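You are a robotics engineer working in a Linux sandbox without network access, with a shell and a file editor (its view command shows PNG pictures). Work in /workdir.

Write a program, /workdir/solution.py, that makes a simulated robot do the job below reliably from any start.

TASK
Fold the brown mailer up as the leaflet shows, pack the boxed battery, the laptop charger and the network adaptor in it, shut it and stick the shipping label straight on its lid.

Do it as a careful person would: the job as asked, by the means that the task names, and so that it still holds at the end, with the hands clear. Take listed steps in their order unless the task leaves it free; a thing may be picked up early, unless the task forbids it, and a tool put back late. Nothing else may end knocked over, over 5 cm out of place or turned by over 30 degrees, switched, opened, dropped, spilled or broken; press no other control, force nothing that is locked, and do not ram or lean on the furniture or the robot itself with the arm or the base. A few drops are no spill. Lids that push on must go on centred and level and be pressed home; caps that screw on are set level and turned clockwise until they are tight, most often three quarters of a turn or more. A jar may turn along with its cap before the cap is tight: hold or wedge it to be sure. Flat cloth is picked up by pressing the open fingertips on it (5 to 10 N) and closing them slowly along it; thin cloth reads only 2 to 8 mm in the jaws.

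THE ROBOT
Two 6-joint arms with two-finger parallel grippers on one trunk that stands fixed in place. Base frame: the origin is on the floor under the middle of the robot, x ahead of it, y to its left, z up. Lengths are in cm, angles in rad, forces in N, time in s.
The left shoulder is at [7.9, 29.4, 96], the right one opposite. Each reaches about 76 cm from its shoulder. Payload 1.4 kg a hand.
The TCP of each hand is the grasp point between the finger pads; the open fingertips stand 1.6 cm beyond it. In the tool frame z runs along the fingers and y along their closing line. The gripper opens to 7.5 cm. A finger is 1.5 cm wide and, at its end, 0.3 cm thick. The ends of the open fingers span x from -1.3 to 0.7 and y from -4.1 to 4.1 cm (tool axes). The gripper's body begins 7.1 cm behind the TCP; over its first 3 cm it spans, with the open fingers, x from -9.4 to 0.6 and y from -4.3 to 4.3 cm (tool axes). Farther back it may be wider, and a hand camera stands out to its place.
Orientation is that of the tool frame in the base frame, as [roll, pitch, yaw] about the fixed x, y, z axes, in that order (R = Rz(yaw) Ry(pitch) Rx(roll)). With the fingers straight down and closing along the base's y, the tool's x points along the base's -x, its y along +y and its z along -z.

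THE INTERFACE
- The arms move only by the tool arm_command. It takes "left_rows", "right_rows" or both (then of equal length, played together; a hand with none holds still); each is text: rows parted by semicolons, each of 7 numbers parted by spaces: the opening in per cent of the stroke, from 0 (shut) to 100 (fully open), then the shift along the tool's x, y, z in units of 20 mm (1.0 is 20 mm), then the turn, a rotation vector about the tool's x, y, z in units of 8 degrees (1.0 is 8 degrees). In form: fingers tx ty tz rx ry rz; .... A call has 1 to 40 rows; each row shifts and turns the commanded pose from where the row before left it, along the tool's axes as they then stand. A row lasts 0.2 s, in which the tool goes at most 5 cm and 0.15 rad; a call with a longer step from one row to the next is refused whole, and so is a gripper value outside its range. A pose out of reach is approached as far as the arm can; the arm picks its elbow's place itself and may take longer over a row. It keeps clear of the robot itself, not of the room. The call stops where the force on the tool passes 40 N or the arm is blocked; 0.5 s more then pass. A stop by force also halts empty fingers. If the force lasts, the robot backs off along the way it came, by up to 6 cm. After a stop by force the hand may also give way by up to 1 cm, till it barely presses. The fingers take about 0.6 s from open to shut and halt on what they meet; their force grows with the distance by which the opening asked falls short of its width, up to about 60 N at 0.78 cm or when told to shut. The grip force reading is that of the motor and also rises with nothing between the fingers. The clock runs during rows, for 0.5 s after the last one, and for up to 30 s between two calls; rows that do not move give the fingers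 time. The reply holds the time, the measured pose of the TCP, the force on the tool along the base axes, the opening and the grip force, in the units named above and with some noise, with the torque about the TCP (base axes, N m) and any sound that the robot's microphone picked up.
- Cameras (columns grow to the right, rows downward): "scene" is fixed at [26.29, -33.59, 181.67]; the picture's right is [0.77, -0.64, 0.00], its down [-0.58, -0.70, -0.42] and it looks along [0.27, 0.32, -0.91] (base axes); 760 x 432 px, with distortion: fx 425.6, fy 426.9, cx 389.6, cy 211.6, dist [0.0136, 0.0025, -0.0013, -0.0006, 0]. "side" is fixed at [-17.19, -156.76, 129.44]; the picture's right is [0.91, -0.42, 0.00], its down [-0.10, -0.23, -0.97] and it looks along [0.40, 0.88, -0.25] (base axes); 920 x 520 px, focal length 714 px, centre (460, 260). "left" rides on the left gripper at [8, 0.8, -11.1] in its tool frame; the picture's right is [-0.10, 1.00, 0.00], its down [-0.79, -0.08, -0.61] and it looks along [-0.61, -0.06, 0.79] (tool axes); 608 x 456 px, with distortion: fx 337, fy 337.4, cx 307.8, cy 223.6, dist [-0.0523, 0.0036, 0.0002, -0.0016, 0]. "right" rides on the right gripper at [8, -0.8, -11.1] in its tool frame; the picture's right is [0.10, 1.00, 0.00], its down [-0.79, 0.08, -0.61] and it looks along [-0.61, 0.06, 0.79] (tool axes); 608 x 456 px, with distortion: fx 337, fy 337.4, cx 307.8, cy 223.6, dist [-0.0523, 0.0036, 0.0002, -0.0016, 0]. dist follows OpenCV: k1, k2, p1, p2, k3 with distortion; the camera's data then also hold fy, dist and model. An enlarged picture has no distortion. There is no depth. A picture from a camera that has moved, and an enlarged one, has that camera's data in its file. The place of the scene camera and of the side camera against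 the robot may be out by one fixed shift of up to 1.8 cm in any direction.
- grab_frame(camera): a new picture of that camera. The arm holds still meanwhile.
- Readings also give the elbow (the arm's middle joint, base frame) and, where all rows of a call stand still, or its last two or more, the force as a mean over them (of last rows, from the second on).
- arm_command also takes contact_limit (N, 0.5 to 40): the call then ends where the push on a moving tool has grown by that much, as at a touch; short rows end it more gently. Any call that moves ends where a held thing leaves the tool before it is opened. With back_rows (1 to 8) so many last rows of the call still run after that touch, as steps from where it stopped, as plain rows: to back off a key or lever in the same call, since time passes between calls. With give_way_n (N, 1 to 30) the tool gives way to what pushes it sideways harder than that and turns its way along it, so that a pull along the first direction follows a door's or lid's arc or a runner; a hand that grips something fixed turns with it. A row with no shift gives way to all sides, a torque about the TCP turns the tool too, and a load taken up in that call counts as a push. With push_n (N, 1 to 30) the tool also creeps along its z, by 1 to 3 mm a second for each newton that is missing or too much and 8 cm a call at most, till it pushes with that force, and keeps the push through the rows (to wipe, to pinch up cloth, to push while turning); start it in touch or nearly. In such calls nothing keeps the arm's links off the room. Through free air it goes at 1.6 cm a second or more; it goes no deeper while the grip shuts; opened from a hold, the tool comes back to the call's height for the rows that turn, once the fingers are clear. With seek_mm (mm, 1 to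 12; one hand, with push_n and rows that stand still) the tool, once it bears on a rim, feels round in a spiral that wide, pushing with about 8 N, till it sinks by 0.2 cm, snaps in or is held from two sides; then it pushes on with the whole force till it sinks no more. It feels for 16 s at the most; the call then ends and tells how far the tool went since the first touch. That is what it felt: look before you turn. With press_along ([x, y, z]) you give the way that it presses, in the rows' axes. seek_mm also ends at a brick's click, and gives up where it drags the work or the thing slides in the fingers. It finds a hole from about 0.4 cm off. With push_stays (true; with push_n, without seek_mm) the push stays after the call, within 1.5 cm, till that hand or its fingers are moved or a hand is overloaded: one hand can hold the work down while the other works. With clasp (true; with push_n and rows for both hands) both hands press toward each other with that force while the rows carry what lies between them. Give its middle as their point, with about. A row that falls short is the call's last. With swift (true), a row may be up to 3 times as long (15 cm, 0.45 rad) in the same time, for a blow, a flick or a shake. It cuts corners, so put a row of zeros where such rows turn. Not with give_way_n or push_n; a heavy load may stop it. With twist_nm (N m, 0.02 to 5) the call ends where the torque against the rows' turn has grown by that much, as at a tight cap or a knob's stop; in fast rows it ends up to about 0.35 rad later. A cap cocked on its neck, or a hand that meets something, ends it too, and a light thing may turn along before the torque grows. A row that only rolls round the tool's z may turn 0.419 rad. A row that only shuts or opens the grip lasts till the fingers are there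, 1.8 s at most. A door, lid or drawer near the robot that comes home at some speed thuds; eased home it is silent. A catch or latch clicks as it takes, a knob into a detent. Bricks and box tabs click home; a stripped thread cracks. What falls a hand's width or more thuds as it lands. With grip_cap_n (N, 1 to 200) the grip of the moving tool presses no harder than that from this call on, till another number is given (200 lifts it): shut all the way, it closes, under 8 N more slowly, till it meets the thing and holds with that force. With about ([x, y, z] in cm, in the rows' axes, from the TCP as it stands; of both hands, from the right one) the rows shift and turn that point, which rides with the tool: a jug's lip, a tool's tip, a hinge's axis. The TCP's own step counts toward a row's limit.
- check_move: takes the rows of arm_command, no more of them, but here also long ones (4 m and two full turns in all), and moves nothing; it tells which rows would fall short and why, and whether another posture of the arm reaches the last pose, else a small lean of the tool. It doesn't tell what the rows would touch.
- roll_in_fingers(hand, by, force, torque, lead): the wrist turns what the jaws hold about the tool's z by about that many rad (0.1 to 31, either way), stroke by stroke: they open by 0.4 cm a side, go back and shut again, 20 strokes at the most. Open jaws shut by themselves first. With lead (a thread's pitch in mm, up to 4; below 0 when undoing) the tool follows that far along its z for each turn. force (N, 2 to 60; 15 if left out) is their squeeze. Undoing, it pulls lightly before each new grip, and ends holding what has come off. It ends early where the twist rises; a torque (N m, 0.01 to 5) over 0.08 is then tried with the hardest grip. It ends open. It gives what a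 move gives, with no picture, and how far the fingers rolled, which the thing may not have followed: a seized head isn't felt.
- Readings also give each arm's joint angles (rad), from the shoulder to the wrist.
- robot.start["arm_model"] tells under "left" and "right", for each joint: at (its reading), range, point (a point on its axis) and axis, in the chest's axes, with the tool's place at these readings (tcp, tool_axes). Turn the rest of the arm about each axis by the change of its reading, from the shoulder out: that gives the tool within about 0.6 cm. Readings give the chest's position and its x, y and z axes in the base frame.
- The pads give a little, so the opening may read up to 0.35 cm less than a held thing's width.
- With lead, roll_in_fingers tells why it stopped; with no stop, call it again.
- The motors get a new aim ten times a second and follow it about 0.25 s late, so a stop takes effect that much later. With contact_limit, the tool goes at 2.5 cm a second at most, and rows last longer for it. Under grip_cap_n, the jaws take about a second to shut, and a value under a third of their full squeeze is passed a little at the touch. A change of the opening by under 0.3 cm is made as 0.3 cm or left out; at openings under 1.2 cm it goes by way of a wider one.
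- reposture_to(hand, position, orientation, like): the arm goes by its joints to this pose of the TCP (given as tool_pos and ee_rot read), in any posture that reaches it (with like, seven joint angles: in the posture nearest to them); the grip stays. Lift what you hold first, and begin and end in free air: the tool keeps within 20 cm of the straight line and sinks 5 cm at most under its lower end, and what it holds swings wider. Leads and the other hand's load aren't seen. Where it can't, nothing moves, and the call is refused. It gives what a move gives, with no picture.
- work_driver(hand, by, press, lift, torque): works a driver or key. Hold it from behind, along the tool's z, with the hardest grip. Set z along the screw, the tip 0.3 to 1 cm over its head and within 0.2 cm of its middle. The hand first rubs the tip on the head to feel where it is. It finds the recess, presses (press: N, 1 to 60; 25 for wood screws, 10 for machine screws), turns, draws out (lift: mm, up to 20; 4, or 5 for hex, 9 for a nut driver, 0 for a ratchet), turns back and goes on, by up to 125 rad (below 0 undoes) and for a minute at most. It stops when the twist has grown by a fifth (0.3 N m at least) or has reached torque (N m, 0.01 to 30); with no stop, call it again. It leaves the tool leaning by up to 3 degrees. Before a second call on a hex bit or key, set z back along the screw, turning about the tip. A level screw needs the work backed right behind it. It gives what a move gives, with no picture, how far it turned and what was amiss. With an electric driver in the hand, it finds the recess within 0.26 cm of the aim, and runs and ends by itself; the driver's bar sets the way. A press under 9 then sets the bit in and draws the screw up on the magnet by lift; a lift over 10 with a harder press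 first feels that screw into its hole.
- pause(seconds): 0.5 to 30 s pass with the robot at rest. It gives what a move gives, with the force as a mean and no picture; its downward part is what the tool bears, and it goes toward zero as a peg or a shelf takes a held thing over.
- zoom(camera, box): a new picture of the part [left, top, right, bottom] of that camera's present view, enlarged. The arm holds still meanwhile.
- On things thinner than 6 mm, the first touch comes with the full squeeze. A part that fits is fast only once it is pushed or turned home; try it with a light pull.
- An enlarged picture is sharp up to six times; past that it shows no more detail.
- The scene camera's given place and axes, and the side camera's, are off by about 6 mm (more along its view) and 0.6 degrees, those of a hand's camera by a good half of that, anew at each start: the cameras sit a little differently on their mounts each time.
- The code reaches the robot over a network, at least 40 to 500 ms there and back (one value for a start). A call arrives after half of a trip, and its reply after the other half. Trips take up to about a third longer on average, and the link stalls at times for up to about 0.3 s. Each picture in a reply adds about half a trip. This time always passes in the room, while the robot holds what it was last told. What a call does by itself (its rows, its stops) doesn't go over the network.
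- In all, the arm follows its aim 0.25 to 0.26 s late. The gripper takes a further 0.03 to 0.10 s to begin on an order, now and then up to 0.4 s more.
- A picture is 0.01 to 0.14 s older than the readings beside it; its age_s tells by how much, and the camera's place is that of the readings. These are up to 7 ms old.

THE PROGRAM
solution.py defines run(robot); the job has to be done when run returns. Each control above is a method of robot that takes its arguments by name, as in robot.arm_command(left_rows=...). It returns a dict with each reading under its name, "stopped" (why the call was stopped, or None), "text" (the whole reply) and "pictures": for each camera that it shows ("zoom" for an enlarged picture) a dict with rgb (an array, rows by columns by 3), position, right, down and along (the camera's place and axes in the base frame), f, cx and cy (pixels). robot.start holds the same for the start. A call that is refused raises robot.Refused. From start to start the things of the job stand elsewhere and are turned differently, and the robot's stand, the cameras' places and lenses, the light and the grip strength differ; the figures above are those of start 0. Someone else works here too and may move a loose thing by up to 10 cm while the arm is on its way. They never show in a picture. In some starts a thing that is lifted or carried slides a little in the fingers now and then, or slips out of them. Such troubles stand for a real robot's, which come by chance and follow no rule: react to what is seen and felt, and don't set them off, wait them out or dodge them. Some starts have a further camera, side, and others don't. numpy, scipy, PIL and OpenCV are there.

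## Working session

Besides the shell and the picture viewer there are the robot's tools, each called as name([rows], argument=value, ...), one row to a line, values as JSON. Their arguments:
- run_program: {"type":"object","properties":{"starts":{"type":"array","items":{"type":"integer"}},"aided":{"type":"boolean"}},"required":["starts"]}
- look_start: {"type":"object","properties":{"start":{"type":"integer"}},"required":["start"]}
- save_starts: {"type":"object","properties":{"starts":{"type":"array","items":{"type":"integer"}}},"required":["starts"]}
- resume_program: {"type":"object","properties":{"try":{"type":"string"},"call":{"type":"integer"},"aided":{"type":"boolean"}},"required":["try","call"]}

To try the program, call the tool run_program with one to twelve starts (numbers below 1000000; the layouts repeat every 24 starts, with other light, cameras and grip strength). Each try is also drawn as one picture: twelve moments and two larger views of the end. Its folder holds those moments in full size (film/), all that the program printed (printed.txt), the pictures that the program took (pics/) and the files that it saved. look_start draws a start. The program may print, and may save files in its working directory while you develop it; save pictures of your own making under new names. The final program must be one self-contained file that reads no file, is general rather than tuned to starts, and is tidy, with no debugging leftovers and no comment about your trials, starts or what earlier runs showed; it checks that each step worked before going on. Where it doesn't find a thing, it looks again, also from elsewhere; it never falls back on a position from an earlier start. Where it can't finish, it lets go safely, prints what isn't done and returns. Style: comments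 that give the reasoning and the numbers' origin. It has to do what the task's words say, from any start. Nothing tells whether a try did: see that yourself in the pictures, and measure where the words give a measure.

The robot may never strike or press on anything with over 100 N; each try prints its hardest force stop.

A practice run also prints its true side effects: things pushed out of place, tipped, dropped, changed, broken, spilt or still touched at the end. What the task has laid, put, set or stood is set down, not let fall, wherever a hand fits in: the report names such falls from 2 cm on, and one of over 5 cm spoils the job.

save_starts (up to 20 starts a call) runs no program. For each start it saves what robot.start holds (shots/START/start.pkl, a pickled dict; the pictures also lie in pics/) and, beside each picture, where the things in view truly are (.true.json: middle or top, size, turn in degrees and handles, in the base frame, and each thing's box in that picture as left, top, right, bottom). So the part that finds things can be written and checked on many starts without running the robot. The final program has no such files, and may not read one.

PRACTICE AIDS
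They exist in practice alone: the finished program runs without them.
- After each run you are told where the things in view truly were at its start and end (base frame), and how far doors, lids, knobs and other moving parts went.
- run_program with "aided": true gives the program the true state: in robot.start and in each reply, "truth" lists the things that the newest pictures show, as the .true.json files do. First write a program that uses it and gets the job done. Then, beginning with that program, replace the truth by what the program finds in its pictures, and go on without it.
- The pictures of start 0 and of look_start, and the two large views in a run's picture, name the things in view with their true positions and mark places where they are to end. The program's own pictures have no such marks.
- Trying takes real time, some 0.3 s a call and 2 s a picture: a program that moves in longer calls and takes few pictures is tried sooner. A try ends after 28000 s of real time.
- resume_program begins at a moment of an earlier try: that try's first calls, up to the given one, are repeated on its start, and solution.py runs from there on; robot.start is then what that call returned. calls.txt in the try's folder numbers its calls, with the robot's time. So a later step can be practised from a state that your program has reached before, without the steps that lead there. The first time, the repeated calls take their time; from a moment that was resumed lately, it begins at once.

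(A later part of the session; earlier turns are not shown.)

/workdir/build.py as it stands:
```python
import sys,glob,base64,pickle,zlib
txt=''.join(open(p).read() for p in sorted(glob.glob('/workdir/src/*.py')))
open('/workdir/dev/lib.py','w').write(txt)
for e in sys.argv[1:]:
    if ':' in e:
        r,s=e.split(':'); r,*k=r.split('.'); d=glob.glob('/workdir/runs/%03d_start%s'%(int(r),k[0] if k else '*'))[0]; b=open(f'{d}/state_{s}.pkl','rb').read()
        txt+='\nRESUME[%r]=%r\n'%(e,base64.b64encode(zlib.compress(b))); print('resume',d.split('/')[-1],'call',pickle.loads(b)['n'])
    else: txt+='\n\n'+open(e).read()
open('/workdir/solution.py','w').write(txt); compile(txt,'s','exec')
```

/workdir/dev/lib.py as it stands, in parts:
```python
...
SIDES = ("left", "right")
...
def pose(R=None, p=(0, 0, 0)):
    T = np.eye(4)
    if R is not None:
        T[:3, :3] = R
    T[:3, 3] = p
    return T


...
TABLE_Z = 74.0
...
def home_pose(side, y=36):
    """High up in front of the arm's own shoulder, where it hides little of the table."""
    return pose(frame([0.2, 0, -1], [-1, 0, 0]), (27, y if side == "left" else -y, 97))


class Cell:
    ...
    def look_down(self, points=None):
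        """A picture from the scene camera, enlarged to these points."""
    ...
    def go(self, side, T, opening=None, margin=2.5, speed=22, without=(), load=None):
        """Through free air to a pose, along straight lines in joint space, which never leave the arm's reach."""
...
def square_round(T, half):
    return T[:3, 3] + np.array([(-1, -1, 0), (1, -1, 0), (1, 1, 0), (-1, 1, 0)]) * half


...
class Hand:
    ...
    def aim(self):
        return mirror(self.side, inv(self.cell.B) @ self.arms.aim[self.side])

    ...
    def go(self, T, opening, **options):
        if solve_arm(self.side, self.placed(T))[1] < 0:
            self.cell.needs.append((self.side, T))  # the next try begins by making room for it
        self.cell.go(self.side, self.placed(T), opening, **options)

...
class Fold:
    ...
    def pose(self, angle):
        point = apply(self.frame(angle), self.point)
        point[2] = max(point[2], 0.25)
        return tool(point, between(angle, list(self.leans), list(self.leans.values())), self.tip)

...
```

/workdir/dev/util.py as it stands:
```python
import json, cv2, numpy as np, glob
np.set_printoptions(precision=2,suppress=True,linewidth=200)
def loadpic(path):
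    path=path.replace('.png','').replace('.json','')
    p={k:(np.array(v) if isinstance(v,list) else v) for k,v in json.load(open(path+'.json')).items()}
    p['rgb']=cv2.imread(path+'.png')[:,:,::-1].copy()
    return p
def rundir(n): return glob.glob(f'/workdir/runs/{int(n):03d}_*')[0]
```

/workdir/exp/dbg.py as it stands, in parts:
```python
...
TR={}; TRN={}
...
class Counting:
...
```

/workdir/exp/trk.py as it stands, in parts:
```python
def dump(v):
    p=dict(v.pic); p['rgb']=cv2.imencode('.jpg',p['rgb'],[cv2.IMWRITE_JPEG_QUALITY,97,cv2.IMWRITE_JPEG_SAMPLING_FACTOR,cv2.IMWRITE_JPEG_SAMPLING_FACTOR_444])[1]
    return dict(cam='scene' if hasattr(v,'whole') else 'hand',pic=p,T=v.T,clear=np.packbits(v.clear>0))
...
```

```bash
cd /workdir; cat > exp/sv.py <<'E'
def run(robot):
    robot=Counting(robot); c=Cell(robot); views=[]
    for y in (36,18,50):
        for side in sorted(SIDES, key=lambda s: -abs(c.arms.aim[s][1, 3])): c.go(side, home_pose(side, y), speed=25)
        for middle in ((None,30,-30) if y<50 else (None,)):
            v=c.look_down(middle and square_round(pose(p=(48, middle, TABLE_Z)), 30)); d=dump(v); d['whole']=v.whole; views.append(d)
    pickle.dump(dict(views=views,TR=TR),open('sv.pkl','wb'))
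E
python3 build.py exp/dbg.py exp/trk.py exp/sv.py; cat dev/insdata.py | head -30
```

```text
from util import *; from lib import *; import pickle,glob
def view_of(v):
    p=dict(v['pic']); p['rgb']=cv2.imdecode(p['rgb'],1); w=View(p); w.rgb=p['rgb']; w.T=v['T']; w.cam=v['cam']
    w.clear=np.unpackbits(v['clear'])[:w.bright.size].reshape(w.bright.shape).astype(np.float32); return w
def files(*pats): return [f for a in pats for f in sorted(glob.glob('/workdir/runs/%s.pkl'%a))]
def load(f):
    d=pickle.load(open(f,'rb')); d['V']=[view_of(v) for v in d.get('views',[d.get('view')])]; return d
def draw(view,parts,col=(0,255,0),im=None):
    im=view.rgb.copy() if im is None else im
    for slab,T in parts: cv2.polylines(im,[np.int32(view.project(apply(T,np.column_stack([slab.outline,np.zeros(len(slab.outline))])))*16)],True,col,1,cv2.LINE_AA,4)
    return im
def sheet(ims,W=520,n=3):
    ims=[cv2.resize(i,(W,W*3//4),interpolation=cv2.INTER_AREA) for i in ims]; ims+=[ims[0]*0]*(-len(ims)%n)
    cv2.imwrite('/workdir/pics/sheet.png',np.vstack([np.hstack(ims[i:i+n]) for i in range(0,len(ims),n)])[...,::-1])
```

run_program(starts=[0,1,2,3,4,5,6,7,8,9,10,11], aided=true)

```text
start 0: the program ran to its end; ended at 19 s after 13 calls; force stops 0; side effects: none; picture: runs/115_start0/film.png
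truly, at the start (base frame, cm): brown mailer middle [46.5, -0.7, 74.1], turned -62.0 degrees; boxed battery middle [56.9, 28.3, 74.8], turned 120.0 degrees; brown mailer inside top [46.9, -0.5, 74.3], turned -62.0 degrees; laptop charger middle [38.5, 41.2, 75.1], turned -105.0 degrees; network adaptor middle [36.1, -32.9, 74.8], turned 10.0 degrees; shipping label middle [69.7, -26.9, 81.5], turned -128.0 degrees; brown mailer left inner wall middle [36.3, 18.7, 74.1], turned to 0.0 degrees (shut 90.0, open 0.0); brown mailer left wall top middle [38.1, 15.2, 74.1], turned to 0.0 degrees (shut 90.0, open 0.0); brown mailer left outer wall middle [40.0, 11.7, 74.1], turned to -0.0 degrees (shut 90.0, open 0.0); brown mailer left front ear middle [33.4, 6.2, 74.1], turned to -0.0 degrees (shut 90.0, open 0.0); brown mailer left back ear middle [48.2, 14.0, 74.1], turned to 0.0 degrees (shut 90.0, open 0.0); brown mailer left lid wing middle [55.8, 17.7, 74.1], turned to 0.0 degrees (shut 90.0, open 0.0); brown mailer front wall middle [39.0, -4.6, 74.1], turned to -0.0 degrees (shut 90.0, open 0.0); brown mailer back wall middle [54.1, 3.4, 74.1], turned to -0.0 degrees (shut 90.0, open 0.0); brown mailer lid middle [61.5, 7.3, 74.1], turned to -0.0 degrees (shut 90.0, open 0.0); brown mailer tuck flap middle [68.6, 11.0, 74.1], turned to -0.0 degrees (shut 90.0, open 0.0)
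truly, at the end (base frame, cm): brown mailer middle [46.5, -0.7, 74.1], turned -62.0 degrees; boxed battery middle [56.9, 28.3, 74.8], turned 120.0 degrees; brown mailer inside top [46.9, -0.5, 74.3], turned -62.0 degrees; laptop charger middle [38.5, 41.2, 75.1], turned -105.0 degrees; network adaptor middle [36.1, -32.9, 74.8], turned 10.0 degrees; shipping label middle [69.7, -26.9, 81.5], turned -128.0 degrees; brown mailer left inner wall middle [36.3, 18.7, 74.1], turned to 0.0 degrees (shut 90.0, open 0.0); brown mailer left wall top middle [38.1, 15.2, 74.1], turned to 0.0 degrees (shut 90.0, open 0.0)
truly, parts that move: brown mailer left inner wall turns from 90 (shut) to 0 (open) degrees: 0 at the start, 0 to 0 on the way, 0 at the end; brown mailer left wall top turns from 90 (shut) to 0 (open) degrees: 0 at the start, 0 to 0 on the way, 0 at the end; brown mailer left outer wall turns from 90 (shut) to 0 (open) degrees: -0 at the start, -0 to -0 on the way, -0 at the end; brown mailer left front ear turns from 90 (shut) to 0 (open) degrees: -0 at the start, -0 to -0 on the way, -0 at the end; brown mailer left back ear turns from 90 (shut) to 0 (open) degrees: 0 at the start, 0 to 0 on the way, 0 at the end; brown mailer left lid wing turns from 90 (shut) to 0 (open) degrees: 0 at the start, 0 to 0 on the way, 0 at the end; brown mailer front wall turns from 90 (shut) to 0 (open) degrees: -0 at the start, -0 to -0 on the way, -0 at the end; brown mailer back wall turns from 90 (shut) to 0 (open) degrees: -0 at the start, -0 to -0 on the way, -0 at the end

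start 1: the program ran to its end; ended at 21 s after 13 calls; force stops 0; side effects: none; picture: runs/115_start1/film.png
truly, at the start (base frame, cm): brown mailer middle [47.5, -4.1, 74.1], turned -110.0 degrees; boxed battery middle [57.1, 28.3, 74.8], turned 23.0 degrees; brown mailer inside top [47.9, -4.3, 74.3], turned -110.0 degrees; laptop charger middle [47.9, 43.0, 75.1], turned 1.0 degrees; network adaptor middle [30.8, -29.4, 74.8], turned 145.0 degrees; shipping label middle [55.2, -39.1, 81.5], turned -70.0 degrees; brown mailer right front ear middle [35.4, -12.6, 74.1], turned to -0.0 degrees (shut 90.0, open 0.0); brown mailer left front ear middle [43.8, 10.2, 74.1], turned to -0.0 degrees (shut 90.0, open 0.0); brown mailer right wall top middle [41.3, -21.0, 74.1], turned to 0.0 degrees (shut 90.0, open 0.0); brown mailer right outer wall middle [42.6, -17.3, 74.1], turned to -0.0 degrees (shut 90.0, open 0.0); brown mailer right inner wall middle [39.9, -24.6, 74.1], turned to 0.0 degrees (shut 90.0, open 0.0); brown mailer front wall middle [39.5, -1.2, 74.1], turned to -0.0 degrees (shut 90.0, open 0.0); brown mailer left outer wall middle [52.3, 9.0, 74.1], turned to -0.0 degrees (shut 90.0, open 0.0); brown mailer right back ear middle [51.2, -18.4, 74.1], turned to 0.0 degrees (shut 90.0, open 0.0); brown mailer left wall top middle [53.7, 12.8, 74.1], turned to 0.0 degrees (shut 90.0, open 0.0); brown mailer left inner wall middle [55.1, 16.4, 74.1], turned to 0.0 degrees (shut 90.0, open 0.0)
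truly, at the end (base frame, cm): brown mailer middle [47.5, -4.1, 74.1], turned -110.0 degrees; boxed battery middle [57.1, 28.3, 74.8], turned 23.0 degrees; brown mailer inside top [47.9, -4.3, 74.3], turned -110.0 degrees; laptop charger middle [47.9, 43.0, 75.1], turned 1.0 degrees; network adaptor middle [30.8, -29.4, 74.8], turned 145.0 degrees; shipping label middle [55.2, -39.1, 81.5], turned -70.0 degrees; brown mailer right inner wall middle [39.9, -24.6, 74.1], turned to 0.0 degrees (shut 90.0, open 0.0); brown mailer right wall top middle [41.3, -21.0, 74.1], turned to 0.0 degrees (shut 90.0, open 0.0); label feeder middle [59.4, -37.5, 77.7], turned -70.0 degrees; brown mailer right outer wall middle [42.6, -17.3, 74.1], turned to -0.0 degrees (shut 90.0, open 0.0); brown mailer right front ear middle [35.4, -12.6, 74.1], turned to -0.0 degrees (shut 90.0, open 0.0)
truly, parts that move: brown mailer right front ear turns from 90 (shut) to 0 (open) degrees: -0 at the start, -0 to -0 on the way, -0 at the end; brown mailer left front ear turns from 90 (shut) to 0 (open) degrees: -0 at the start, -0 to -0 on the way, -0 at the end; brown mailer right wall top turns from 90 (shut) to 0 (open) degrees: 0 at the start, 0 to 0 on the way, 0 at the end; brown mailer right outer wall turns from 90 (shut) to 0 (open) degrees: -0 at the start, -0 to -0 on the way, -0 at the end; brown mailer right inner wall turns from 90 (shut) to 0 (open) degrees: 0 at the start, 0 to 0 on the way, 0 at the end; brown mailer front wall turns from 90 (shut) to 0 (open) degrees: -0 at the start, -0 to -0 on the way, -0 at the end; brown mailer left outer wall turns from 90 (shut) to 0 (open) degrees: -0 at the start, -0 to -0 on the way, -0 at the end; brown mailer right back ear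 turns from 90 (shut) to 0 (open) degrees: 0 at the start, 0 to 0 on the way, 0 at the end

start 2: the program ran to its end; ended at 19 s after 13 calls; force stops 0; side effects: none; picture: runs/115_start2/film.png
truly, at the start (base frame, cm): brown mailer middle [40.6, 6.5, 74.1], turned -86.0 degrees; boxed battery middle [58.7, 35.0, 74.8], turned -123.0 degrees; brown mailer inside top [41.0, 6.5, 74.3], turned -86.0 degrees; laptop charger middle [39.9, 42.4, 75.1], turned -35.0 degrees; network adaptor middle [54.7, -20.4, 74.8], turned 161.0 degrees; shipping label middle [64.8, -32.1, 81.5], turned -76.0 degrees; brown mailer left inner wall middle [39.2, 28.3, 74.1], turned to 0.0 degrees (shut 90.0, open 0.0); brown mailer right inner wall middle [42.0, -15.3, 74.1], turned to 0.0 degrees (shut 90.0, open 0.0); brown mailer left wall top middle [39.4, 24.4, 74.1], turned to 0.0 degrees (shut 90.0, open 0.0); brown mailer left front ear middle [31.4, 18.1, 74.1], turned to -0.0 degrees (shut 90.0, open 0.0); brown mailer right wall top middle [41.8, -11.5, 74.1], turned to 0.0 degrees (shut 90.0, open 0.0); brown mailer left outer wall middle [39.7, 20.5, 74.1], turned to -0.0 degrees (shut 90.0, open 0.0); brown mailer right front ear middle [33.0, -6.2, 74.1], turned to -0.0 degrees (shut 90.0, open 0.0); brown mailer right outer wall middle [41.5, -7.5, 74.1], turned to -0.0 degrees (shut 90.0, open 0.0)
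truly, at the end (base frame, cm): brown mailer middle [40.6, 6.5, 74.1], turned -86.0 degrees; boxed battery middle [58.7, 35.0, 74.8], turned -123.0 degrees; brown mailer inside top [41.0, 6.5, 74.3], turned -86.0 degrees; laptop charger middle [39.9, 42.4, 75.1], turned -35.0 degrees; network adaptor middle [54.7, -20.4, 74.8], turned 161.0 degrees; shipping label middle [64.8, -32.1, 81.5], turned -76.0 degrees; brown mailer left inner wall middle [39.2, 28.3, 74.1], turned to 0.0 degrees (shut 90.0, open 0.0); brown mailer left wall top middle [39.4, 24.4, 74.1], turned to 0.0 degrees (shut 90.0, open 0.0); brown mailer left outer wall middle [39.7, 20.5, 74.1], turned to -0.0 degrees (shut 90.0, open 0.0); brown mailer left front ear middle [31.4, 18.1, 74.1], turned to -0.0 degrees (shut 90.0, open 0.0); brown mailer left back ear middle [48.2, 19.2, 74.1], turned to 0.0 degrees (shut 90.0, open 0.0); brown mailer right inner wall middle [42.0, -15.3, 74.1], turned to 0.0 degrees (shut 90.0, open 0.0)
truly, parts that move: brown mailer left inner wall turns from 90 (shut) to 0 (open) degrees: 0 at the start, 0 to 0 on the way, 0 at the end; brown mailer right inner wall turns from 90 (shut) to 0 (open) degrees: 0 at the start, 0 to 0 on the way, 0 at the end; brown mailer left wall top turns from 90 (shut) to 0 (open) degrees: 0 at the start, 0 to 0 on the way, 0 at the end; brown mailer left front ear turns from 90 (shut) to 0 (open) degrees: -0 at the start, -0 to -0 on the way, -0 at the end; brown mailer right wall top turns from 90 (shut) to 0 (open) degrees: 0 at the start, 0 to 0 on the way, 0 at the end; brown mailer left outer wall turns from 90 (shut) to 0 (open) degrees: -0 at the start, -0 to -0 on the way, -0 at the end; brown mailer right front ear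 turns from 90 (shut) to 0 (open) degrees: -0 at the start, -0 to -0 on the way, -0 at the end; brown mailer right outer wall turns from 90 (shut) to 0 (open) degrees: -0 at the start, -0 to -0 on the way, -0 at the end

start 3: the program ran to its end; ended at 19 s after 13 calls; force stops 0; side effects: none; picture: runs/115_start3/film.png
truly, at the start (base frame, cm): brown mailer middle [42.4, 2.2, 74.1], turned -100.0 degrees; boxed battery middle [56.8, 42.6, 74.8], turned 141.0 degrees; brown mailer inside top [42.8, 2.2, 74.3], turned -100.0 degrees; laptop charger middle [62.3, 25.4, 75.1], turned -168.0 degrees; network adaptor middle [37.4, -32.0, 74.8], turned 8.0 degrees; shipping label middle [46.8, -37.3, 81.5], turned -77.0 degrees; brown mailer right front ear middle [32.1, -8.3, 74.1], turned to -0.0 degrees (shut 90.0, open 0.0); brown mailer front wall middle [34.0, 3.7, 74.1], turned to -0.0 degrees (shut 90.0, open 0.0); brown mailer right outer wall middle [40.1, -11.6, 74.1], turned to -0.0 degrees (shut 90.0, open 0.0); brown mailer right wall top middle [39.4, -15.5, 74.1], turned to 0.0 degrees (shut 90.0, open 0.0); brown mailer right inner wall middle [38.8, -19.3, 74.1], turned to 0.0 degrees (shut 90.0, open 0.0); brown mailer right back ear middle [48.7, -11.1, 74.1], turned to 0.0 degrees (shut 90.0, open 0.0); brown mailer left front ear middle [36.2, 15.6, 74.1], turned to -0.0 degrees (shut 90.0, open 0.0); brown mailer back wall middle [50.9, 0.8, 74.1], turned to -0.0 degrees (shut 90.0, open 0.0); brown mailer left inner wall middle [46.1, 23.8, 74.1], turned to 0.0 degrees (shut 90.0, open 0.0); brown mailer left outer wall middle [44.8, 16.0, 74.1], turned to -0.0 degrees (shut 90.0, open 0.0)
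truly, at the end (base frame, cm): brown mailer middle [42.4, 2.2, 74.1], turned -100.0 degrees; boxed battery middle [56.8, 42.6, 74.8], turned 141.0 degrees; brown mailer inside top [42.8, 2.2, 74.3], turned -100.0 degrees; laptop charger middle [62.3, 25.4, 75.1], turned -168.0 degrees; network adaptor middle [37.4, -32.0, 74.8], turned 8.0 degrees; shipping label middle [46.8, -37.3, 81.5], turned -77.0 degrees; label feeder middle [51.2, -36.2, 77.7], turned -77.0 degrees; brown mailer left inner wall middle [46.1, 23.8, 74.1], turned to 0.0 degrees (shut 90.0, open 0.0); brown mailer right inner wall middle [38.8, -19.3, 74.1], turned to 0.0 degrees (shut 90.0, open 0.0); brown mailer left wall top middle [45.4, 20.0, 74.1], turned to 0.0 degrees (shut 90.0, open 0.0); brown mailer left front ear middle [36.2, 15.6, 74.1], turned to -0.0 degrees (shut 90.0, open 0.0); brown mailer left outer wall middle [44.8, 16.0, 74.1], turned to -0.0 degrees (shut 90.0, open 0.0); brown mailer right wall top middle [39.4, -15.5, 74.1], turned to 0.0 degrees (shut 90.0, open 0.0)
truly, parts that move: brown mailer right front ear turns from 90 (shut) to 0 (open) degrees: -0 at the start, -0 to -0 on the way, -0 at the end; brown mailer front wall turns from 90 (shut) to 0 (open) degrees: -0 at the start, -0 to -0 on the way, -0 at the end; brown mailer right outer wall turns from 90 (shut) to 0 (open) degrees: -0 at the start, -0 to -0 on the way, -0 at the end; brown mailer right wall top turns from 90 (shut) to 0 (open) degrees: 0 at the start, 0 to 0 on the way, 0 at the end; brown mailer right inner wall turns from 90 (shut) to 0 (open) degrees: 0 at the start, 0 to 0 on the way, 0 at the end; brown mailer right back ear turns from 90 (shut) to 0 (open) degrees: 0 at the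 start, 0 to 0 on the way, 0 at the end; brown mailer left front ear turns from 90 (shut) to 0 (open) degrees: -0 at the start, -0 to -0 on the way, -0 at the end; brown mailer back wall turns from 90 (shut) to 0 (open) degrees: -0 at the start, -0 to -0 on the way, -0 at the end

start 4: the program ran to its end; ended at 19 s after 13 calls; force stops 0; side effects: none; picture: runs/115_start4/film.png
truly, at the start (base frame, cm): brown mailer middle [45.3, 2.2, 74.1], turned -81.0 degrees; boxed battery middle [56.8, 41.1, 74.8], turned -91.0 degrees; brown mailer inside top [45.7, 2.2, 74.3], turned -81.0 degrees; laptop charger middle [33.1, 35.3, 75.1], turned 85.0 degrees; network adaptor middle [58.2, -16.3, 74.8], turned 33.0 degrees; shipping label middle [58.4, -30.0, 81.5], turned -102.0 degrees; brown mailer left front ear middle [35.1, 12.9, 74.1], turned to -0.0 degrees (shut 90.0, open 0.0); brown mailer left inner wall middle [42.0, 23.8, 74.1], turned to 0.0 degrees (shut 90.0, open 0.0); brown mailer left wall top middle [42.6, 19.9, 74.1], turned to 0.0 degrees (shut 90.0, open 0.0); brown mailer left outer wall middle [43.2, 16.0, 74.1], turned to -0.0 degrees (shut 90.0, open 0.0); brown mailer left back ear middle [51.7, 15.4, 74.1], turned to 0.0 degrees (shut 90.0, open 0.0); brown mailer front wall middle [36.8, 0.9, 74.1], turned to -0.0 degrees (shut 90.0, open 0.0); brown mailer left lid wing middle [60.1, 16.4, 74.1], turned to 0.0 degrees (shut 90.0, open 0.0); brown mailer back wall middle [53.7, 3.4, 74.1], turned to -0.0 degrees (shut 90.0, open 0.0); brown mailer right inner wall middle [48.5, -19.5, 74.1], turned to 0.0 degrees (shut 90.0, open 0.0); brown mailer right front ear middle [38.8, -11.1, 74.1], turned to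 -0.0 degrees (shut 90.0, open 0.0)
truly, at the end (base frame, cm): brown mailer middle [45.3, 2.2, 74.1], turned -81.0 degrees; boxed battery middle [56.8, 41.1, 74.8], turned -91.0 degrees; brown mailer inside top [45.7, 2.2, 74.3], turned -81.0 degrees; laptop charger middle [33.1, 35.3, 75.1], turned 85.0 degrees; network adaptor middle [58.2, -16.3, 74.8], turned 33.0 degrees; shipping label middle [58.4, -30.0, 81.5], turned -102.0 degrees; brown mailer left inner wall middle [42.0, 23.8, 74.1], turned to 0.0 degrees (shut 90.0, open 0.0); brown mailer left wall top middle [42.6, 19.9, 74.1], turned to 0.0 degrees (shut 90.0, open 0.0); brown mailer right inner wall middle [48.5, -19.5, 74.1], turned to 0.0 degrees (shut 90.0, open 0.0); brown mailer left outer wall middle [43.2, 16.0, 74.1], turned to -0.0 degrees (shut 90.0, open 0.0); brown mailer left front ear middle [35.1, 12.9, 74.1], turned to -0.0 degrees (shut 90.0, open 0.0)
truly, parts that move: brown mailer left front ear turns from 90 (shut) to 0 (open) degrees: -0 at the start, -0 to -0 on the way, -0 at the end; brown mailer left inner wall turns from 90 (shut) to 0 (open) degrees: 0 at the start, 0 to 0 on the way, 0 at the end; brown mailer left wall top turns from 90 (shut) to 0 (open) degrees: 0 at the start, 0 to 0 on the way, 0 at the end; brown mailer left outer wall turns from 90 (shut) to 0 (open) degrees: -0 at the start, -0 to -0 on the way, -0 at the end; brown mailer left back ear turns from 90 (shut) to 0 (open) degrees: 0 at the start, 0 to 0 on the way, 0 at the end; brown mailer front wall turns from 90 (shut) to 0 (open) degrees: -0 at the start, -0 to -0 on the way, -0 at the end; brown mailer left lid wing turns from 90 (shut) to 0 (open) degrees: 0 at the start, 0 to 0 on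 the way, 0 at the end; brown mailer back wall turns from 90 (shut) to 0 (open) degrees: -0 at the start, -0 to -0 on the way, -0 at the end

start 5: the program ran to its end; ended at 20 s after 13 calls; force stops 0; side effects: none; picture: runs/115_start5/film.png
truly, at the start (base frame, cm): brown mailer middle [43.8, 1.0, 74.1], turned -82.0 degrees; boxed battery middle [65.4, 29.9, 74.8], turned 63.0 degrees; brown mailer inside top [44.2, 1.0, 74.3], turned -82.0 degrees; laptop charger middle [49.8, 38.4, 75.1], turned 159.0 degrees; network adaptor middle [44.2, -38.0, 74.8], turned 30.0 degrees; shipping label middle [54.9, -39.8, 81.5], turned -96.0 degrees; brown mailer right front ear middle [37.2, -12.2, 74.1], turned to -0.0 degrees (shut 90.0, open 0.0); brown mailer front wall middle [35.4, -0.2, 74.1], turned to -0.0 degrees (shut 90.0, open 0.0); brown mailer right outer wall middle [45.8, -12.9, 74.1], turned to -0.0 degrees (shut 90.0, open 0.0); brown mailer right wall top middle [46.3, -16.8, 74.1], turned to 0.0 degrees (shut 90.0, open 0.0); brown mailer right inner wall middle [46.9, -20.7, 74.1], turned to 0.0 degrees (shut 90.0, open 0.0); brown mailer right back ear middle [53.8, -9.9, 74.1], turned to 0.0 degrees (shut 90.0, open 0.0); brown mailer left inner wall middle [40.7, 22.6, 74.1], turned to 0.0 degrees (shut 90.0, open 0.0); brown mailer left front ear middle [33.8, 11.8, 74.1], turned to -0.0 degrees (shut 90.0, open 0.0); brown mailer back wall middle [52.3, 2.2, 74.1], turned to -0.0 degrees (shut 90.0, open 0.0); brown mailer left wall top middle [41.3, 18.8, 74.1], turned to 0.0 degrees (shut 90.0, open 0.0)
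truly, at the end (base frame, cm): brown mailer middle [43.8, 1.0, 74.1], turned -82.0 degrees; boxed battery middle [65.4, 29.9, 74.8], turned 63.0 degrees; brown mailer inside top [44.2, 1.0, 74.3], turned -82.0 degrees; laptop charger middle [49.8, 38.4, 75.1], turned 159.0 degrees; network adaptor middle [44.2, -38.0, 74.8], turned 30.0 degrees; shipping label middle [54.9, -39.8, 81.5], turned -96.0 degrees; brown mailer left inner wall middle [40.7, 22.6, 74.1], turned to 0.0 degrees (shut 90.0, open 0.0); label feeder middle [59.4, -40.3, 77.7], turned -96.0 degrees; brown mailer left wall top middle [41.3, 18.8, 74.1], turned to 0.0 degrees (shut 90.0, open 0.0); brown mailer right inner wall middle [46.9, -20.7, 74.1], turned to 0.0 degrees (shut 90.0, open 0.0); brown mailer right wall top middle [46.3, -16.8, 74.1], turned to 0.0 degrees (shut 90.0, open 0.0)
truly, parts that move: brown mailer right front ear turns from 90 (shut) to 0 (open) degrees: -0 at the start, -0 to -0 on the way, -0 at the end; brown mailer front wall turns from 90 (shut) to 0 (open) degrees: -0 at the start, -0 to -0 on the way, -0 at the end; brown mailer right outer wall turns from 90 (shut) to 0 (open) degrees: -0 at the start, -0 to -0 on the way, -0 at the end; brown mailer right wall top turns from 90 (shut) to 0 (open) degrees: 0 at the start, 0 to 0 on the way, 0 at the end; brown mailer right inner wall turns from 90 (shut) to 0 (open) degrees: 0 at the start, 0 to 0 on the way, 0 at the end; brown mailer right back ear turns from 90 (shut) to 0 (open) degrees: 0 at the start, 0 to 0 on the way, 0 at the end; brown mailer left inner wall turns from 90 (shut) to 0 (open) degrees: 0 at the start, 0 to 0 on the way, 0 at the end; brown mailer left front ear turns from 90 (shut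) to 0 (open) degrees: -0 at the start, -0 to -0 on the way, -0 at the end

start 6: the program ran to its end; ended at 20 s after 13 calls; force stops 0; side effects: none; picture: runs/115_start6/film.png
truly, at the start (base frame, cm): brown mailer middle [43.8, 8.6, 74.1], turned -87.0 degrees; boxed battery middle [59.6, 38.1, 74.8], turned -166.0 degrees; brown mailer inside top [44.2, 8.6, 74.3], turned -87.0 degrees; laptop charger middle [43.3, 39.9, 75.1], turned 39.0 degrees; network adaptor middle [48.9, -24.1, 74.8], turned 16.0 degrees; shipping label middle [63.5, -37.6, 81.5], turned -79.0 degrees; brown mailer left inner wall middle [42.8, 30.4, 74.1], turned to 0.0 degrees (shut 90.0, open 0.0); brown mailer left wall top middle [43.0, 26.6, 74.1], turned to 0.0 degrees (shut 90.0, open 0.0); brown mailer left front ear middle [34.9, 20.4, 74.1], turned to -0.0 degrees (shut 90.0, open 0.0); brown mailer right inner wall middle [44.8, -13.3, 74.1], turned to 0.0 degrees (shut 90.0, open 0.0); brown mailer left outer wall middle [43.2, 22.6, 74.1], turned to -0.0 degrees (shut 90.0, open 0.0); brown mailer right wall top middle [44.6, -9.4, 74.1], turned to 0.0 degrees (shut 90.0, open 0.0); label feeder middle [67.9, -36.7, 77.7], turned -79.0 degrees
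truly, at the end (base frame, cm): brown mailer middle [43.8, 8.6, 74.1], turned -87.0 degrees; boxed battery middle [59.6, 38.1, 74.8], turned -166.0 degrees; brown mailer inside top [44.2, 8.6, 74.3], turned -87.0 degrees; laptop charger middle [43.3, 39.9, 75.1], turned 39.0 degrees; network adaptor middle [48.9, -24.1, 74.8], turned 16.0 degrees; shipping label middle [63.5, -37.6, 81.5], turned -79.0 degrees; brown mailer left inner wall middle [42.8, 30.4, 74.1], turned to 0.0 degrees (shut 90.0, open 0.0); brown mailer left wall top middle [43.0, 26.6, 74.1], turned to 0.0 degrees (shut 90.0, open 0.0); brown mailer left front ear middle [34.9, 20.4, 74.1], turned to -0.0 degrees (shut 90.0, open 0.0); brown mailer left outer wall middle [43.2, 22.6, 74.1], turned to -0.0 degrees (shut 90.0, open 0.0); brown mailer left back ear middle [51.6, 21.1, 74.1], turned to 0.0 degrees (shut 90.0, open 0.0)
truly, parts that move: brown mailer left inner wall turns from 90 (shut) to 0 (open) degrees: 0 at the start, 0 to 0 on the way, 0 at the end; brown mailer left wall top turns from 90 (shut) to 0 (open) degrees: 0 at the start, 0 to 0 on the way, 0 at the end; brown mailer left front ear turns from 90 (shut) to 0 (open) degrees: -0 at the start, -0 to -0 on the way, -0 at the end; brown mailer right inner wall turns from 90 (shut) to 0 (open) degrees: 0 at the start, 0 to 0 on the way, 0 at the end; brown mailer left outer wall turns from 90 (shut) to 0 (open) degrees: -0 at the start, -0 to -0 on the way, -0 at the end; brown mailer right wall top turns from 90 (shut) to 0 (open) degrees: 0 at the start, 0 to 0 on the way, 0 at the end; brown mailer left back ear turns from 90 (shut) to 0 (open) degrees: 0 at the start, 0 to 0 on the way, 0 at the end; brown mailer front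 wall turns from 90 (shut) to 0 (open) degrees: -0 at the start, -0 to -0 on the way, -0 at the end

start 7: the program ran to its end; ended at 23 s after 13 calls; force stops 0; side effects: none; picture: runs/115_start7/film.png
truly, at the start (base frame, cm): brown mailer middle [47.3, 6.5, 74.1], turned -113.0 degrees; boxed battery middle [64.9, 27.1, 74.8], turned -83.0 degrees; brown mailer inside top [47.6, 6.3, 74.3], turned -113.0 degrees; laptop charger middle [47.2, 35.8, 75.1], turned 17.0 degrees; network adaptor middle [57.1, -28.1, 74.8], turned -5.0 degrees; shipping label middle [67.7, -26.7, 81.5], turned -126.0 degrees; brown mailer right inner wall middle [38.7, -13.7, 74.1], turned to 0.0 degrees (shut 90.0, open 0.0); brown mailer right wall top middle [40.2, -10.1, 74.1], turned to 0.0 degrees (shut 90.0, open 0.0); brown mailer right front ear middle [34.8, -1.4, 74.1], turned to -0.0 degrees (shut 90.0, open 0.0); brown mailer right outer wall middle [41.8, -6.4, 74.1], turned to -0.0 degrees (shut 90.0, open 0.0); brown mailer right back ear middle [50.2, -8.0, 74.1], turned to 0.0 degrees (shut 90.0, open 0.0); brown mailer front wall middle [39.4, 9.8, 74.1], turned to -0.0 degrees (shut 90.0, open 0.0); brown mailer right lid wing middle [58.1, -11.0, 74.1], turned to 0.0 degrees (shut 90.0, open 0.0); brown mailer back wall middle [55.2, 3.1, 74.1], turned to -0.0 degrees (shut 90.0, open 0.0); brown mailer lid middle [62.9, -0.2, 74.1], turned to -0.0 degrees (shut 90.0, open 0.0); brown mailer left front ear middle [44.3, 20.9, 74.1], turned to -0.0 degrees (shut 90.0, open 0.0)
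truly, at the end (base frame, cm): brown mailer middle [47.3, 6.5, 74.1], turned -113.0 degrees; boxed battery middle [64.9, 27.1, 74.8], turned -83.0 degrees; brown mailer inside top [47.6, 6.3, 74.3], turned -113.0 degrees; laptop charger middle [47.2, 35.8, 75.1], turned 17.0 degrees; network adaptor middle [57.1, -28.1, 74.8], turned -5.0 degrees; shipping label middle [67.7, -26.7, 81.5], turned -126.0 degrees; brown mailer left front ear middle [44.3, 20.9, 74.1], turned to -0.0 degrees (shut 90.0, open 0.0); brown mailer left inner wall middle [55.8, 26.6, 74.1], turned to 0.0 degrees (shut 90.0, open 0.0); brown mailer right inner wall middle [38.7, -13.7, 74.1], turned to 0.0 degrees (shut 90.0, open 0.0); brown mailer left wall top middle [54.3, 23.0, 74.1], turned to 0.0 degrees (shut 90.0, open 0.0)
truly, parts that move: brown mailer right inner wall turns from 90 (shut) to 0 (open) degrees: 0 at the start, 0 to 0 on the way, 0 at the end; brown mailer right wall top turns from 90 (shut) to 0 (open) degrees: 0 at the start, 0 to 0 on the way, 0 at the end; brown mailer right front ear turns from 90 (shut) to 0 (open) degrees: -0 at the start, -0 to -0 on the way, -0 at the end; brown mailer right outer wall turns from 90 (shut) to 0 (open) degrees: -0 at the start, -0 to -0 on the way, -0 at the end; brown mailer right back ear turns from 90 (shut) to 0 (open) degrees: 0 at the start, 0 to 0 on the way, 0 at the end; brown mailer front wall turns from 90 (shut) to 0 (open) degrees: -0 at the start, -0 to -0 on the way, -0 at the end; brown mailer right lid wing turns from 90 (shut) to 0 (open) degrees: 0 at the start, 0 to 0 on the way, 0 at the end; brown mailer back wall turns from 90 (shut) to 0 (open) degrees: -0 at the start, -0 to -0 on the way, -0 at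 the end

start 8: the program ran to its end; ended at 20 s after 13 calls; force stops 0; side effects: none; picture: runs/115_start8/film.png
truly, at the start (base frame, cm): brown mailer middle [31.4, 4.0, 74.1], turned -106.0 degrees; boxed battery middle [50.7, 36.2, 74.8], turned 78.0 degrees; brown mailer inside top [31.8, 3.9, 74.3], turned -106.0 degrees; laptop charger middle [37.3, 41.3, 75.1], turned -82.0 degrees; network adaptor middle [28.9, -42.4, 74.8], turned -94.0 degrees; shipping label middle [52.6, -27.8, 81.5], turned -69.0 degrees; brown mailer left outer wall middle [35.2, 17.5, 74.1], turned to -0.0 degrees (shut 90.0, open 0.0); brown mailer left wall top middle [36.3, 21.3, 74.1], turned to 0.0 degrees (shut 90.0, open 0.0); brown mailer left inner wall middle [37.3, 25.0, 74.1], turned to 0.0 degrees (shut 90.0, open 0.0); brown mailer left front ear middle [26.6, 18.0, 74.1], turned to -0.0 degrees (shut 90.0, open 0.0); brown mailer left back ear middle [42.8, 13.4, 74.1], turned to 0.0 degrees (shut 90.0, open 0.0); brown mailer front wall middle [23.2, 6.3, 74.1], turned to -0.0 degrees (shut 90.0, open 0.0); brown mailer left lid wing middle [50.8, 10.8, 74.1], turned to 0.0 degrees (shut 90.0, open 0.0); brown mailer back wall middle [39.6, 1.7, 74.1], turned to -0.0 degrees (shut 90.0, open 0.0); brown mailer lid middle [47.7, -0.6, 74.1], turned to -0.0 degrees (shut 90.0, open 0.0); brown mailer right front ear middle [20.0, -5.4, 74.1], turned to -0.0 degrees (shut 90.0, open 0.0)
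truly, at the end (base frame, cm): brown mailer middle [31.4, 4.0, 74.1], turned -106.0 degrees; boxed battery middle [50.7, 36.2, 74.8], turned 78.0 degrees; brown mailer inside top [31.8, 3.9, 74.3], turned -106.0 degrees; laptop charger middle [37.3, 41.3, 75.1], turned -82.0 degrees; network adaptor middle [28.9, -42.4, 74.8], turned -94.0 degrees; shipping label middle [52.6, -27.8, 81.5], turned -69.0 degrees; brown mailer left inner wall middle [37.3, 25.0, 74.1], turned to 0.0 degrees (shut 90.0, open 0.0); brown mailer left wall top middle [36.3, 21.3, 74.1], turned to 0.0 degrees (shut 90.0, open 0.0); brown mailer left front ear middle [26.6, 18.0, 74.1], turned to -0.0 degrees (shut 90.0, open 0.0); brown mailer left outer wall middle [35.2, 17.5, 74.1], turned to -0.0 degrees (shut 90.0, open 0.0); brown mailer right inner wall middle [25.4, -17.1, 74.1], turned to 0.0 degrees (shut 90.0, open 0.0); label feeder middle [56.8, -26.2, 77.7], turned -69.0 degrees; brown mailer right wall top middle [26.5, -13.3, 74.1], turned to 0.0 degrees (shut 90.0, open 0.0); brown mailer left back ear middle [42.8, 13.4, 74.1], turned to 0.0 degrees (shut 90.0, open 0.0)
truly, parts that move: brown mailer left outer wall turns from 90 (shut) to 0 (open) degrees: -0 at the start, -0 to -0 on the way, -0 at the end; brown mailer left wall top turns from 90 (shut) to 0 (open) degrees: 0 at the start, 0 to 0 on the way, 0 at the end; brown mailer left inner wall turns from 90 (shut) to 0 (open) degrees: 0 at the start, 0 to 0 on the way, 0 at the end; brown mailer left front ear turns from 90 (shut) to 0 (open) degrees: -0 at the start, -0 to -0 on the way, -0 at the end; brown mailer left back ear turns from 90 (shut) to 0 (open) degrees: 0 at the start, 0 to 0 on the way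, 0 at the end; brown mailer front wall turns from 90 (shut) to 0 (open) degrees: -0 at the start, -0 to -0 on the way, -0 at the end; brown mailer left lid wing turns from 90 (shut) to 0 (open) degrees: 0 at the start, 0 to 0 on the way, 0 at the end; brown mailer back wall turns from 90 (shut) to 0 (open) degrees: -0 at the start, -0 to -0 on the way, -0 at the end

start 9: the program ran to its end; ended at 20 s after 13 calls; force stops 0; side effects: none; picture: runs/115_start9/film.png
truly, at the start (base frame, cm): brown mailer middle [45.6, 6.7, 74.1], turned -110.0 degrees; boxed battery middle [54.6, 42.4, 74.8], turned 57.0 degrees; brown mailer inside top [46.0, 6.6, 74.3], turned -110.0 degrees; laptop charger middle [35.0, 46.7, 75.1], turned -83.0 degrees; network adaptor middle [49.6, -25.3, 74.8], turned 17.0 degrees; shipping label middle [53.8, -37.0, 81.5], turned -91.0 degrees; brown mailer front wall middle [37.6, 9.6, 74.1], turned to -0.0 degrees (shut 90.0, open 0.0); brown mailer left front ear middle [41.9, 21.0, 74.1], turned to -0.0 degrees (shut 90.0, open 0.0); brown mailer right front ear middle [33.6, -1.8, 74.1], turned to -0.0 degrees (shut 90.0, open 0.0); brown mailer left outer wall middle [50.4, 19.9, 74.1], turned to -0.0 degrees (shut 90.0, open 0.0); brown mailer left wall top middle [51.8, 23.6, 74.1], turned to 0.0 degrees (shut 90.0, open 0.0); brown mailer right outer wall middle [40.8, -6.5, 74.1], turned to -0.0 degrees (shut 90.0, open 0.0); label feeder middle [58.3, -37.1, 77.7], turned -91.0 degrees; brown mailer left inner wall middle [53.1, 27.3, 74.1], turned to 0.0 degrees (shut 90.0, open 0.0); brown mailer back wall middle [53.7, 3.8, 74.1], turned to -0.0 degrees (shut 90.0, open 0.0); brown mailer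 right inner wall middle [38.2, -13.9, 74.1], turned to 0.0 degrees (shut 90.0, open 0.0)
truly, at the end (base frame, cm): brown mailer middle [45.6, 6.7, 74.1], turned -110.0 degrees; boxed battery middle [54.6, 42.4, 74.8], turned 57.0 degrees; brown mailer inside top [46.0, 6.6, 74.3], turned -110.0 degrees; laptop charger middle [35.0, 46.7, 75.1], turned -83.0 degrees; network adaptor middle [49.6, -25.3, 74.8], turned 17.0 degrees; shipping label middle [53.8, -37.0, 81.5], turned -91.0 degrees; label feeder middle [58.3, -37.1, 77.7], turned -91.0 degrees; brown mailer left front ear middle [41.9, 21.0, 74.1], turned to -0.0 degrees (shut 90.0, open 0.0); brown mailer left inner wall middle [53.1, 27.3, 74.1], turned to 0.0 degrees (shut 90.0, open 0.0); brown mailer left wall top middle [51.8, 23.6, 74.1], turned to 0.0 degrees (shut 90.0, open 0.0); brown mailer right inner wall middle [38.2, -13.9, 74.1], turned to 0.0 degrees (shut 90.0, open 0.0); brown mailer left outer wall middle [50.4, 19.9, 74.1], turned to -0.0 degrees (shut 90.0, open 0.0)
truly, parts that move: brown mailer front wall turns from 90 (shut) to 0 (open) degrees: -0 at the start, -0 to -0 on the way, -0 at the end; brown mailer left front ear turns from 90 (shut) to 0 (open) degrees: -0 at the start, -0 to -0 on the way, -0 at the end; brown mailer right front ear turns from 90 (shut) to 0 (open) degrees: -0 at the start, -0 to -0 on the way, -0 at the end; brown mailer left outer wall turns from 90 (shut) to 0 (open) degrees: -0 at the start, -0 to -0 on the way, -0 at the end; brown mailer left wall top turns from 90 (shut) to 0 (open) degrees: 0 at the start, 0 to 0 on the way, 0 at the end; brown mailer right outer wall turns from 90 (shut) to 0 (open) degrees: -0 at the start, -0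 to -0 on the way, -0 at the end; brown mailer left inner wall turns from 90 (shut) to 0 (open) degrees: 0 at the start, 0 to 0 on the way, 0 at the end; brown mailer back wall turns from 90 (shut) to 0 (open) degrees: -0 at the start, -0 to -0 on the way, -0 at the end

start 10: the program ran to its end; ended at 25 s after 13 calls; force stops 0; side effects: none; picture: runs/115_start10/film.png
truly, at the start (base frame, cm): brown mailer middle [38.1, -4.1, 74.1], turned -88.0 degrees; boxed battery middle [35.9, 37.7, 74.8], turned -99.0 degrees; brown mailer inside top [38.5, -4.1, 74.3], turned -88.0 degrees; laptop charger middle [62.1, 20.1, 75.1], turned -177.0 degrees; network adaptor middle [30.4, -34.3, 74.8], turned -54.0 degrees; shipping label middle [62.1, -24.1, 81.5], turned -93.0 degrees; brown mailer left front ear middle [29.2, 7.7, 74.1], turned to -0.0 degrees (shut 90.0, open 0.0); brown mailer left outer wall middle [37.5, 9.9, 74.1], turned to -0.0 degrees (shut 90.0, open 0.0); brown mailer left wall top middle [37.4, 13.9, 74.1], turned to 0.0 degrees (shut 90.0, open 0.0); brown mailer left inner wall middle [37.2, 17.8, 74.1], turned to 0.0 degrees (shut 90.0, open 0.0); brown mailer front wall middle [29.6, -4.4, 74.1], turned to -0.0 degrees (shut 90.0, open 0.0); brown mailer left back ear middle [46.0, 8.4, 74.1], turned to 0.0 degrees (shut 90.0, open 0.0); brown mailer right front ear middle [30.2, -16.6, 74.1], turned to -0.0 degrees (shut 90.0, open 0.0); brown mailer right outer wall middle [38.7, -18.1, 74.1], turned to -0.0 degrees (shut 90.0, open 0.0); brown mailer right wall top middle [38.9, -22.1, 74.1], turned to 0.0 degrees (shut 90.0, open 0.0); brown mailer back wall middle [46.7, -3.7, 74.1], turned to -0.0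 degrees (shut 90.0, open 0.0)
truly, at the end (base frame, cm): brown mailer middle [38.1, -4.1, 74.1], turned -88.0 degrees; boxed battery middle [35.9, 37.7, 74.8], turned -99.0 degrees; brown mailer inside top [38.5, -4.1, 74.3], turned -88.0 degrees; laptop charger middle [62.1, 20.1, 75.1], turned -177.0 degrees; network adaptor middle [30.4, -34.3, 74.8], turned -54.0 degrees; shipping label middle [62.1, -24.1, 81.5], turned -93.0 degrees; brown mailer right inner wall middle [39.0, -25.9, 74.1], turned to 0.0 degrees (shut 90.0, open 0.0); brown mailer right wall top middle [38.9, -22.1, 74.1], turned to 0.0 degrees (shut 90.0, open 0.0); brown mailer right front ear middle [30.2, -16.6, 74.1], turned to -0.0 degrees (shut 90.0, open 0.0); brown mailer left inner wall middle [37.2, 17.8, 74.1], turned to 0.0 degrees (shut 90.0, open 0.0); brown mailer right outer wall middle [38.7, -18.1, 74.1], turned to -0.0 degrees (shut 90.0, open 0.0); brown mailer left wall top middle [37.4, 13.9, 74.1], turned to 0.0 degrees (shut 90.0, open 0.0)
truly, parts that move: brown mailer left front ear turns from 90 (shut) to 0 (open) degrees: -0 at the start, -0 to -0 on the way, -0 at the end; brown mailer left outer wall turns from 90 (shut) to 0 (open) degrees: -0 at the start, -0 to -0 on the way, -0 at the end; brown mailer left wall top turns from 90 (shut) to 0 (open) degrees: 0 at the start, 0 to 0 on the way, 0 at the end; brown mailer left inner wall turns from 90 (shut) to 0 (open) degrees: 0 at the start, 0 to 0 on the way, 0 at the end; brown mailer front wall turns from 90 (shut) to 0 (open) degrees: -0 at the start, -0 to -0 on the way, -0 at the end; brown mailer left back ear turns from 90 (shut) to 0 (open) degrees: 0 at the start, 0 to 0 on the way, 0 at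 the end; brown mailer right front ear turns from 90 (shut) to 0 (open) degrees: -0 at the start, -0 to -0 on the way, -0 at the end; brown mailer right outer wall turns from 90 (shut) to 0 (open) degrees: -0 at the start, -0 to -0 on the way, -0 at the end

start 11: the program ran to its end; ended at 20 s after 13 calls; force stops 0; side effects: none; picture: runs/115_start11/film.png
truly, at the start (base frame, cm): brown mailer middle [40.3, -12.5, 74.1], turned 32.0 degrees; boxed battery middle [54.7, 27.2, 74.8], turned 155.0 degrees; brown mailer inside top [40.1, -12.2, 74.3], turned 32.0 degrees; laptop charger middle [30.5, 31.7, 75.1], turned -147.0 degrees; network adaptor middle [26.5, -31.5, 74.8], turned 41.0 degrees; shipping label middle [43.4, -39.2, 81.5], turned -81.0 degrees; brown mailer tuck flap middle [27.1, 8.7, 74.1], turned to -0.0 degrees (shut 90.0, open 0.0); brown mailer lid middle [31.4, 1.9, 74.1], turned to -0.0 degrees (shut 90.0, open 0.0); brown mailer left front ear middle [34.4, -26.0, 74.1], turned to -0.0 degrees (shut 90.0, open 0.0); brown mailer left outer wall middle [28.4, -19.9, 74.1], turned to -0.0 degrees (shut 90.0, open 0.0); brown mailer left wall top middle [25.0, -22.0, 74.1], turned to -0.0 degrees (shut 90.0, open 0.0); brown mailer left lid wing middle [21.3, -4.5, 74.1], turned to 0.0 degrees (shut 90.0, open 0.0); brown mailer front wall middle [44.8, -19.7, 74.1], turned to -0.0 degrees (shut 90.0, open 0.0); brown mailer left back ear middle [25.6, -11.8, 74.1], turned to 0.0 degrees (shut 90.0, open 0.0); brown mailer left inner wall middle [21.7, -24.0, 74.1], turned to -0.0 degrees (shut 90.0, open 0.0); brown mailer back wall middle [35.8, -5.2, 74.1], turned to -0.0 degrees (shut 90.0, open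 0.0)
truly, at the end (base frame, cm): brown mailer middle [40.3, -12.5, 74.1], turned 32.0 degrees; boxed battery middle [54.7, 27.2, 74.8], turned 155.0 degrees; brown mailer inside top [40.1, -12.2, 74.3], turned 32.0 degrees; laptop charger middle [30.5, 31.7, 75.1], turned -147.0 degrees; network adaptor middle [26.5, -31.5, 74.8], turned 41.0 degrees; shipping label middle [43.4, -39.2, 81.5], turned -81.0 degrees; label feeder middle [47.8, -38.4, 77.7], turned -81.0 degrees; brown mailer left front ear middle [34.4, -26.0, 74.1], turned to -0.0 degrees (shut 90.0, open 0.0); brown mailer left inner wall middle [21.7, -24.0, 74.1], turned to -0.0 degrees (shut 90.0, open 0.0); brown mailer left wall top middle [25.0, -22.0, 74.1], turned to -0.0 degrees (shut 90.0, open 0.0); brown mailer left outer wall middle [28.4, -19.9, 74.1], turned to -0.0 degrees (shut 90.0, open 0.0); brown mailer front wall middle [44.8, -19.7, 74.1], turned to -0.0 degrees (shut 90.0, open 0.0); brown mailer left back ear middle [25.6, -11.8, 74.1], turned to 0.0 degrees (shut 90.0, open 0.0)
truly, parts that move: brown mailer tuck flap turns from 90 (shut) to 0 (open) degrees: -0 at the start, -0 to -0 on the way, -0 at the end; brown mailer lid turns from 90 (shut) to 0 (open) degrees: -0 at the start, -0 to -0 on the way, -0 at the end; brown mailer left front ear turns from 90 (shut) to 0 (open) degrees: -0 at the start, -0 to -0 on the way, -0 at the end; brown mailer left outer wall turns from 90 (shut) to 0 (open) degrees: -0 at the start, -0 to -0 on the way, -0 at the end; brown mailer left wall top turns from 90 (shut) to 0 (open) degrees: -0 at the start, -0 to -0 on the way, -0 at the end; brown mailer left lid wing turns from 90 (shut) to 0 (open) degrees: 0 at the start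, 0 to 0 on the way, 0 at the end; brown mailer front wall turns from 90 (shut) to 0 (open) degrees: -0 at the start, -0 to -0 on the way, -0 at the end; brown mailer left back ear turns from 90 (shut) to 0 (open) degrees: 0 at the start, 0 to 0 on the way, 0 at the end
```

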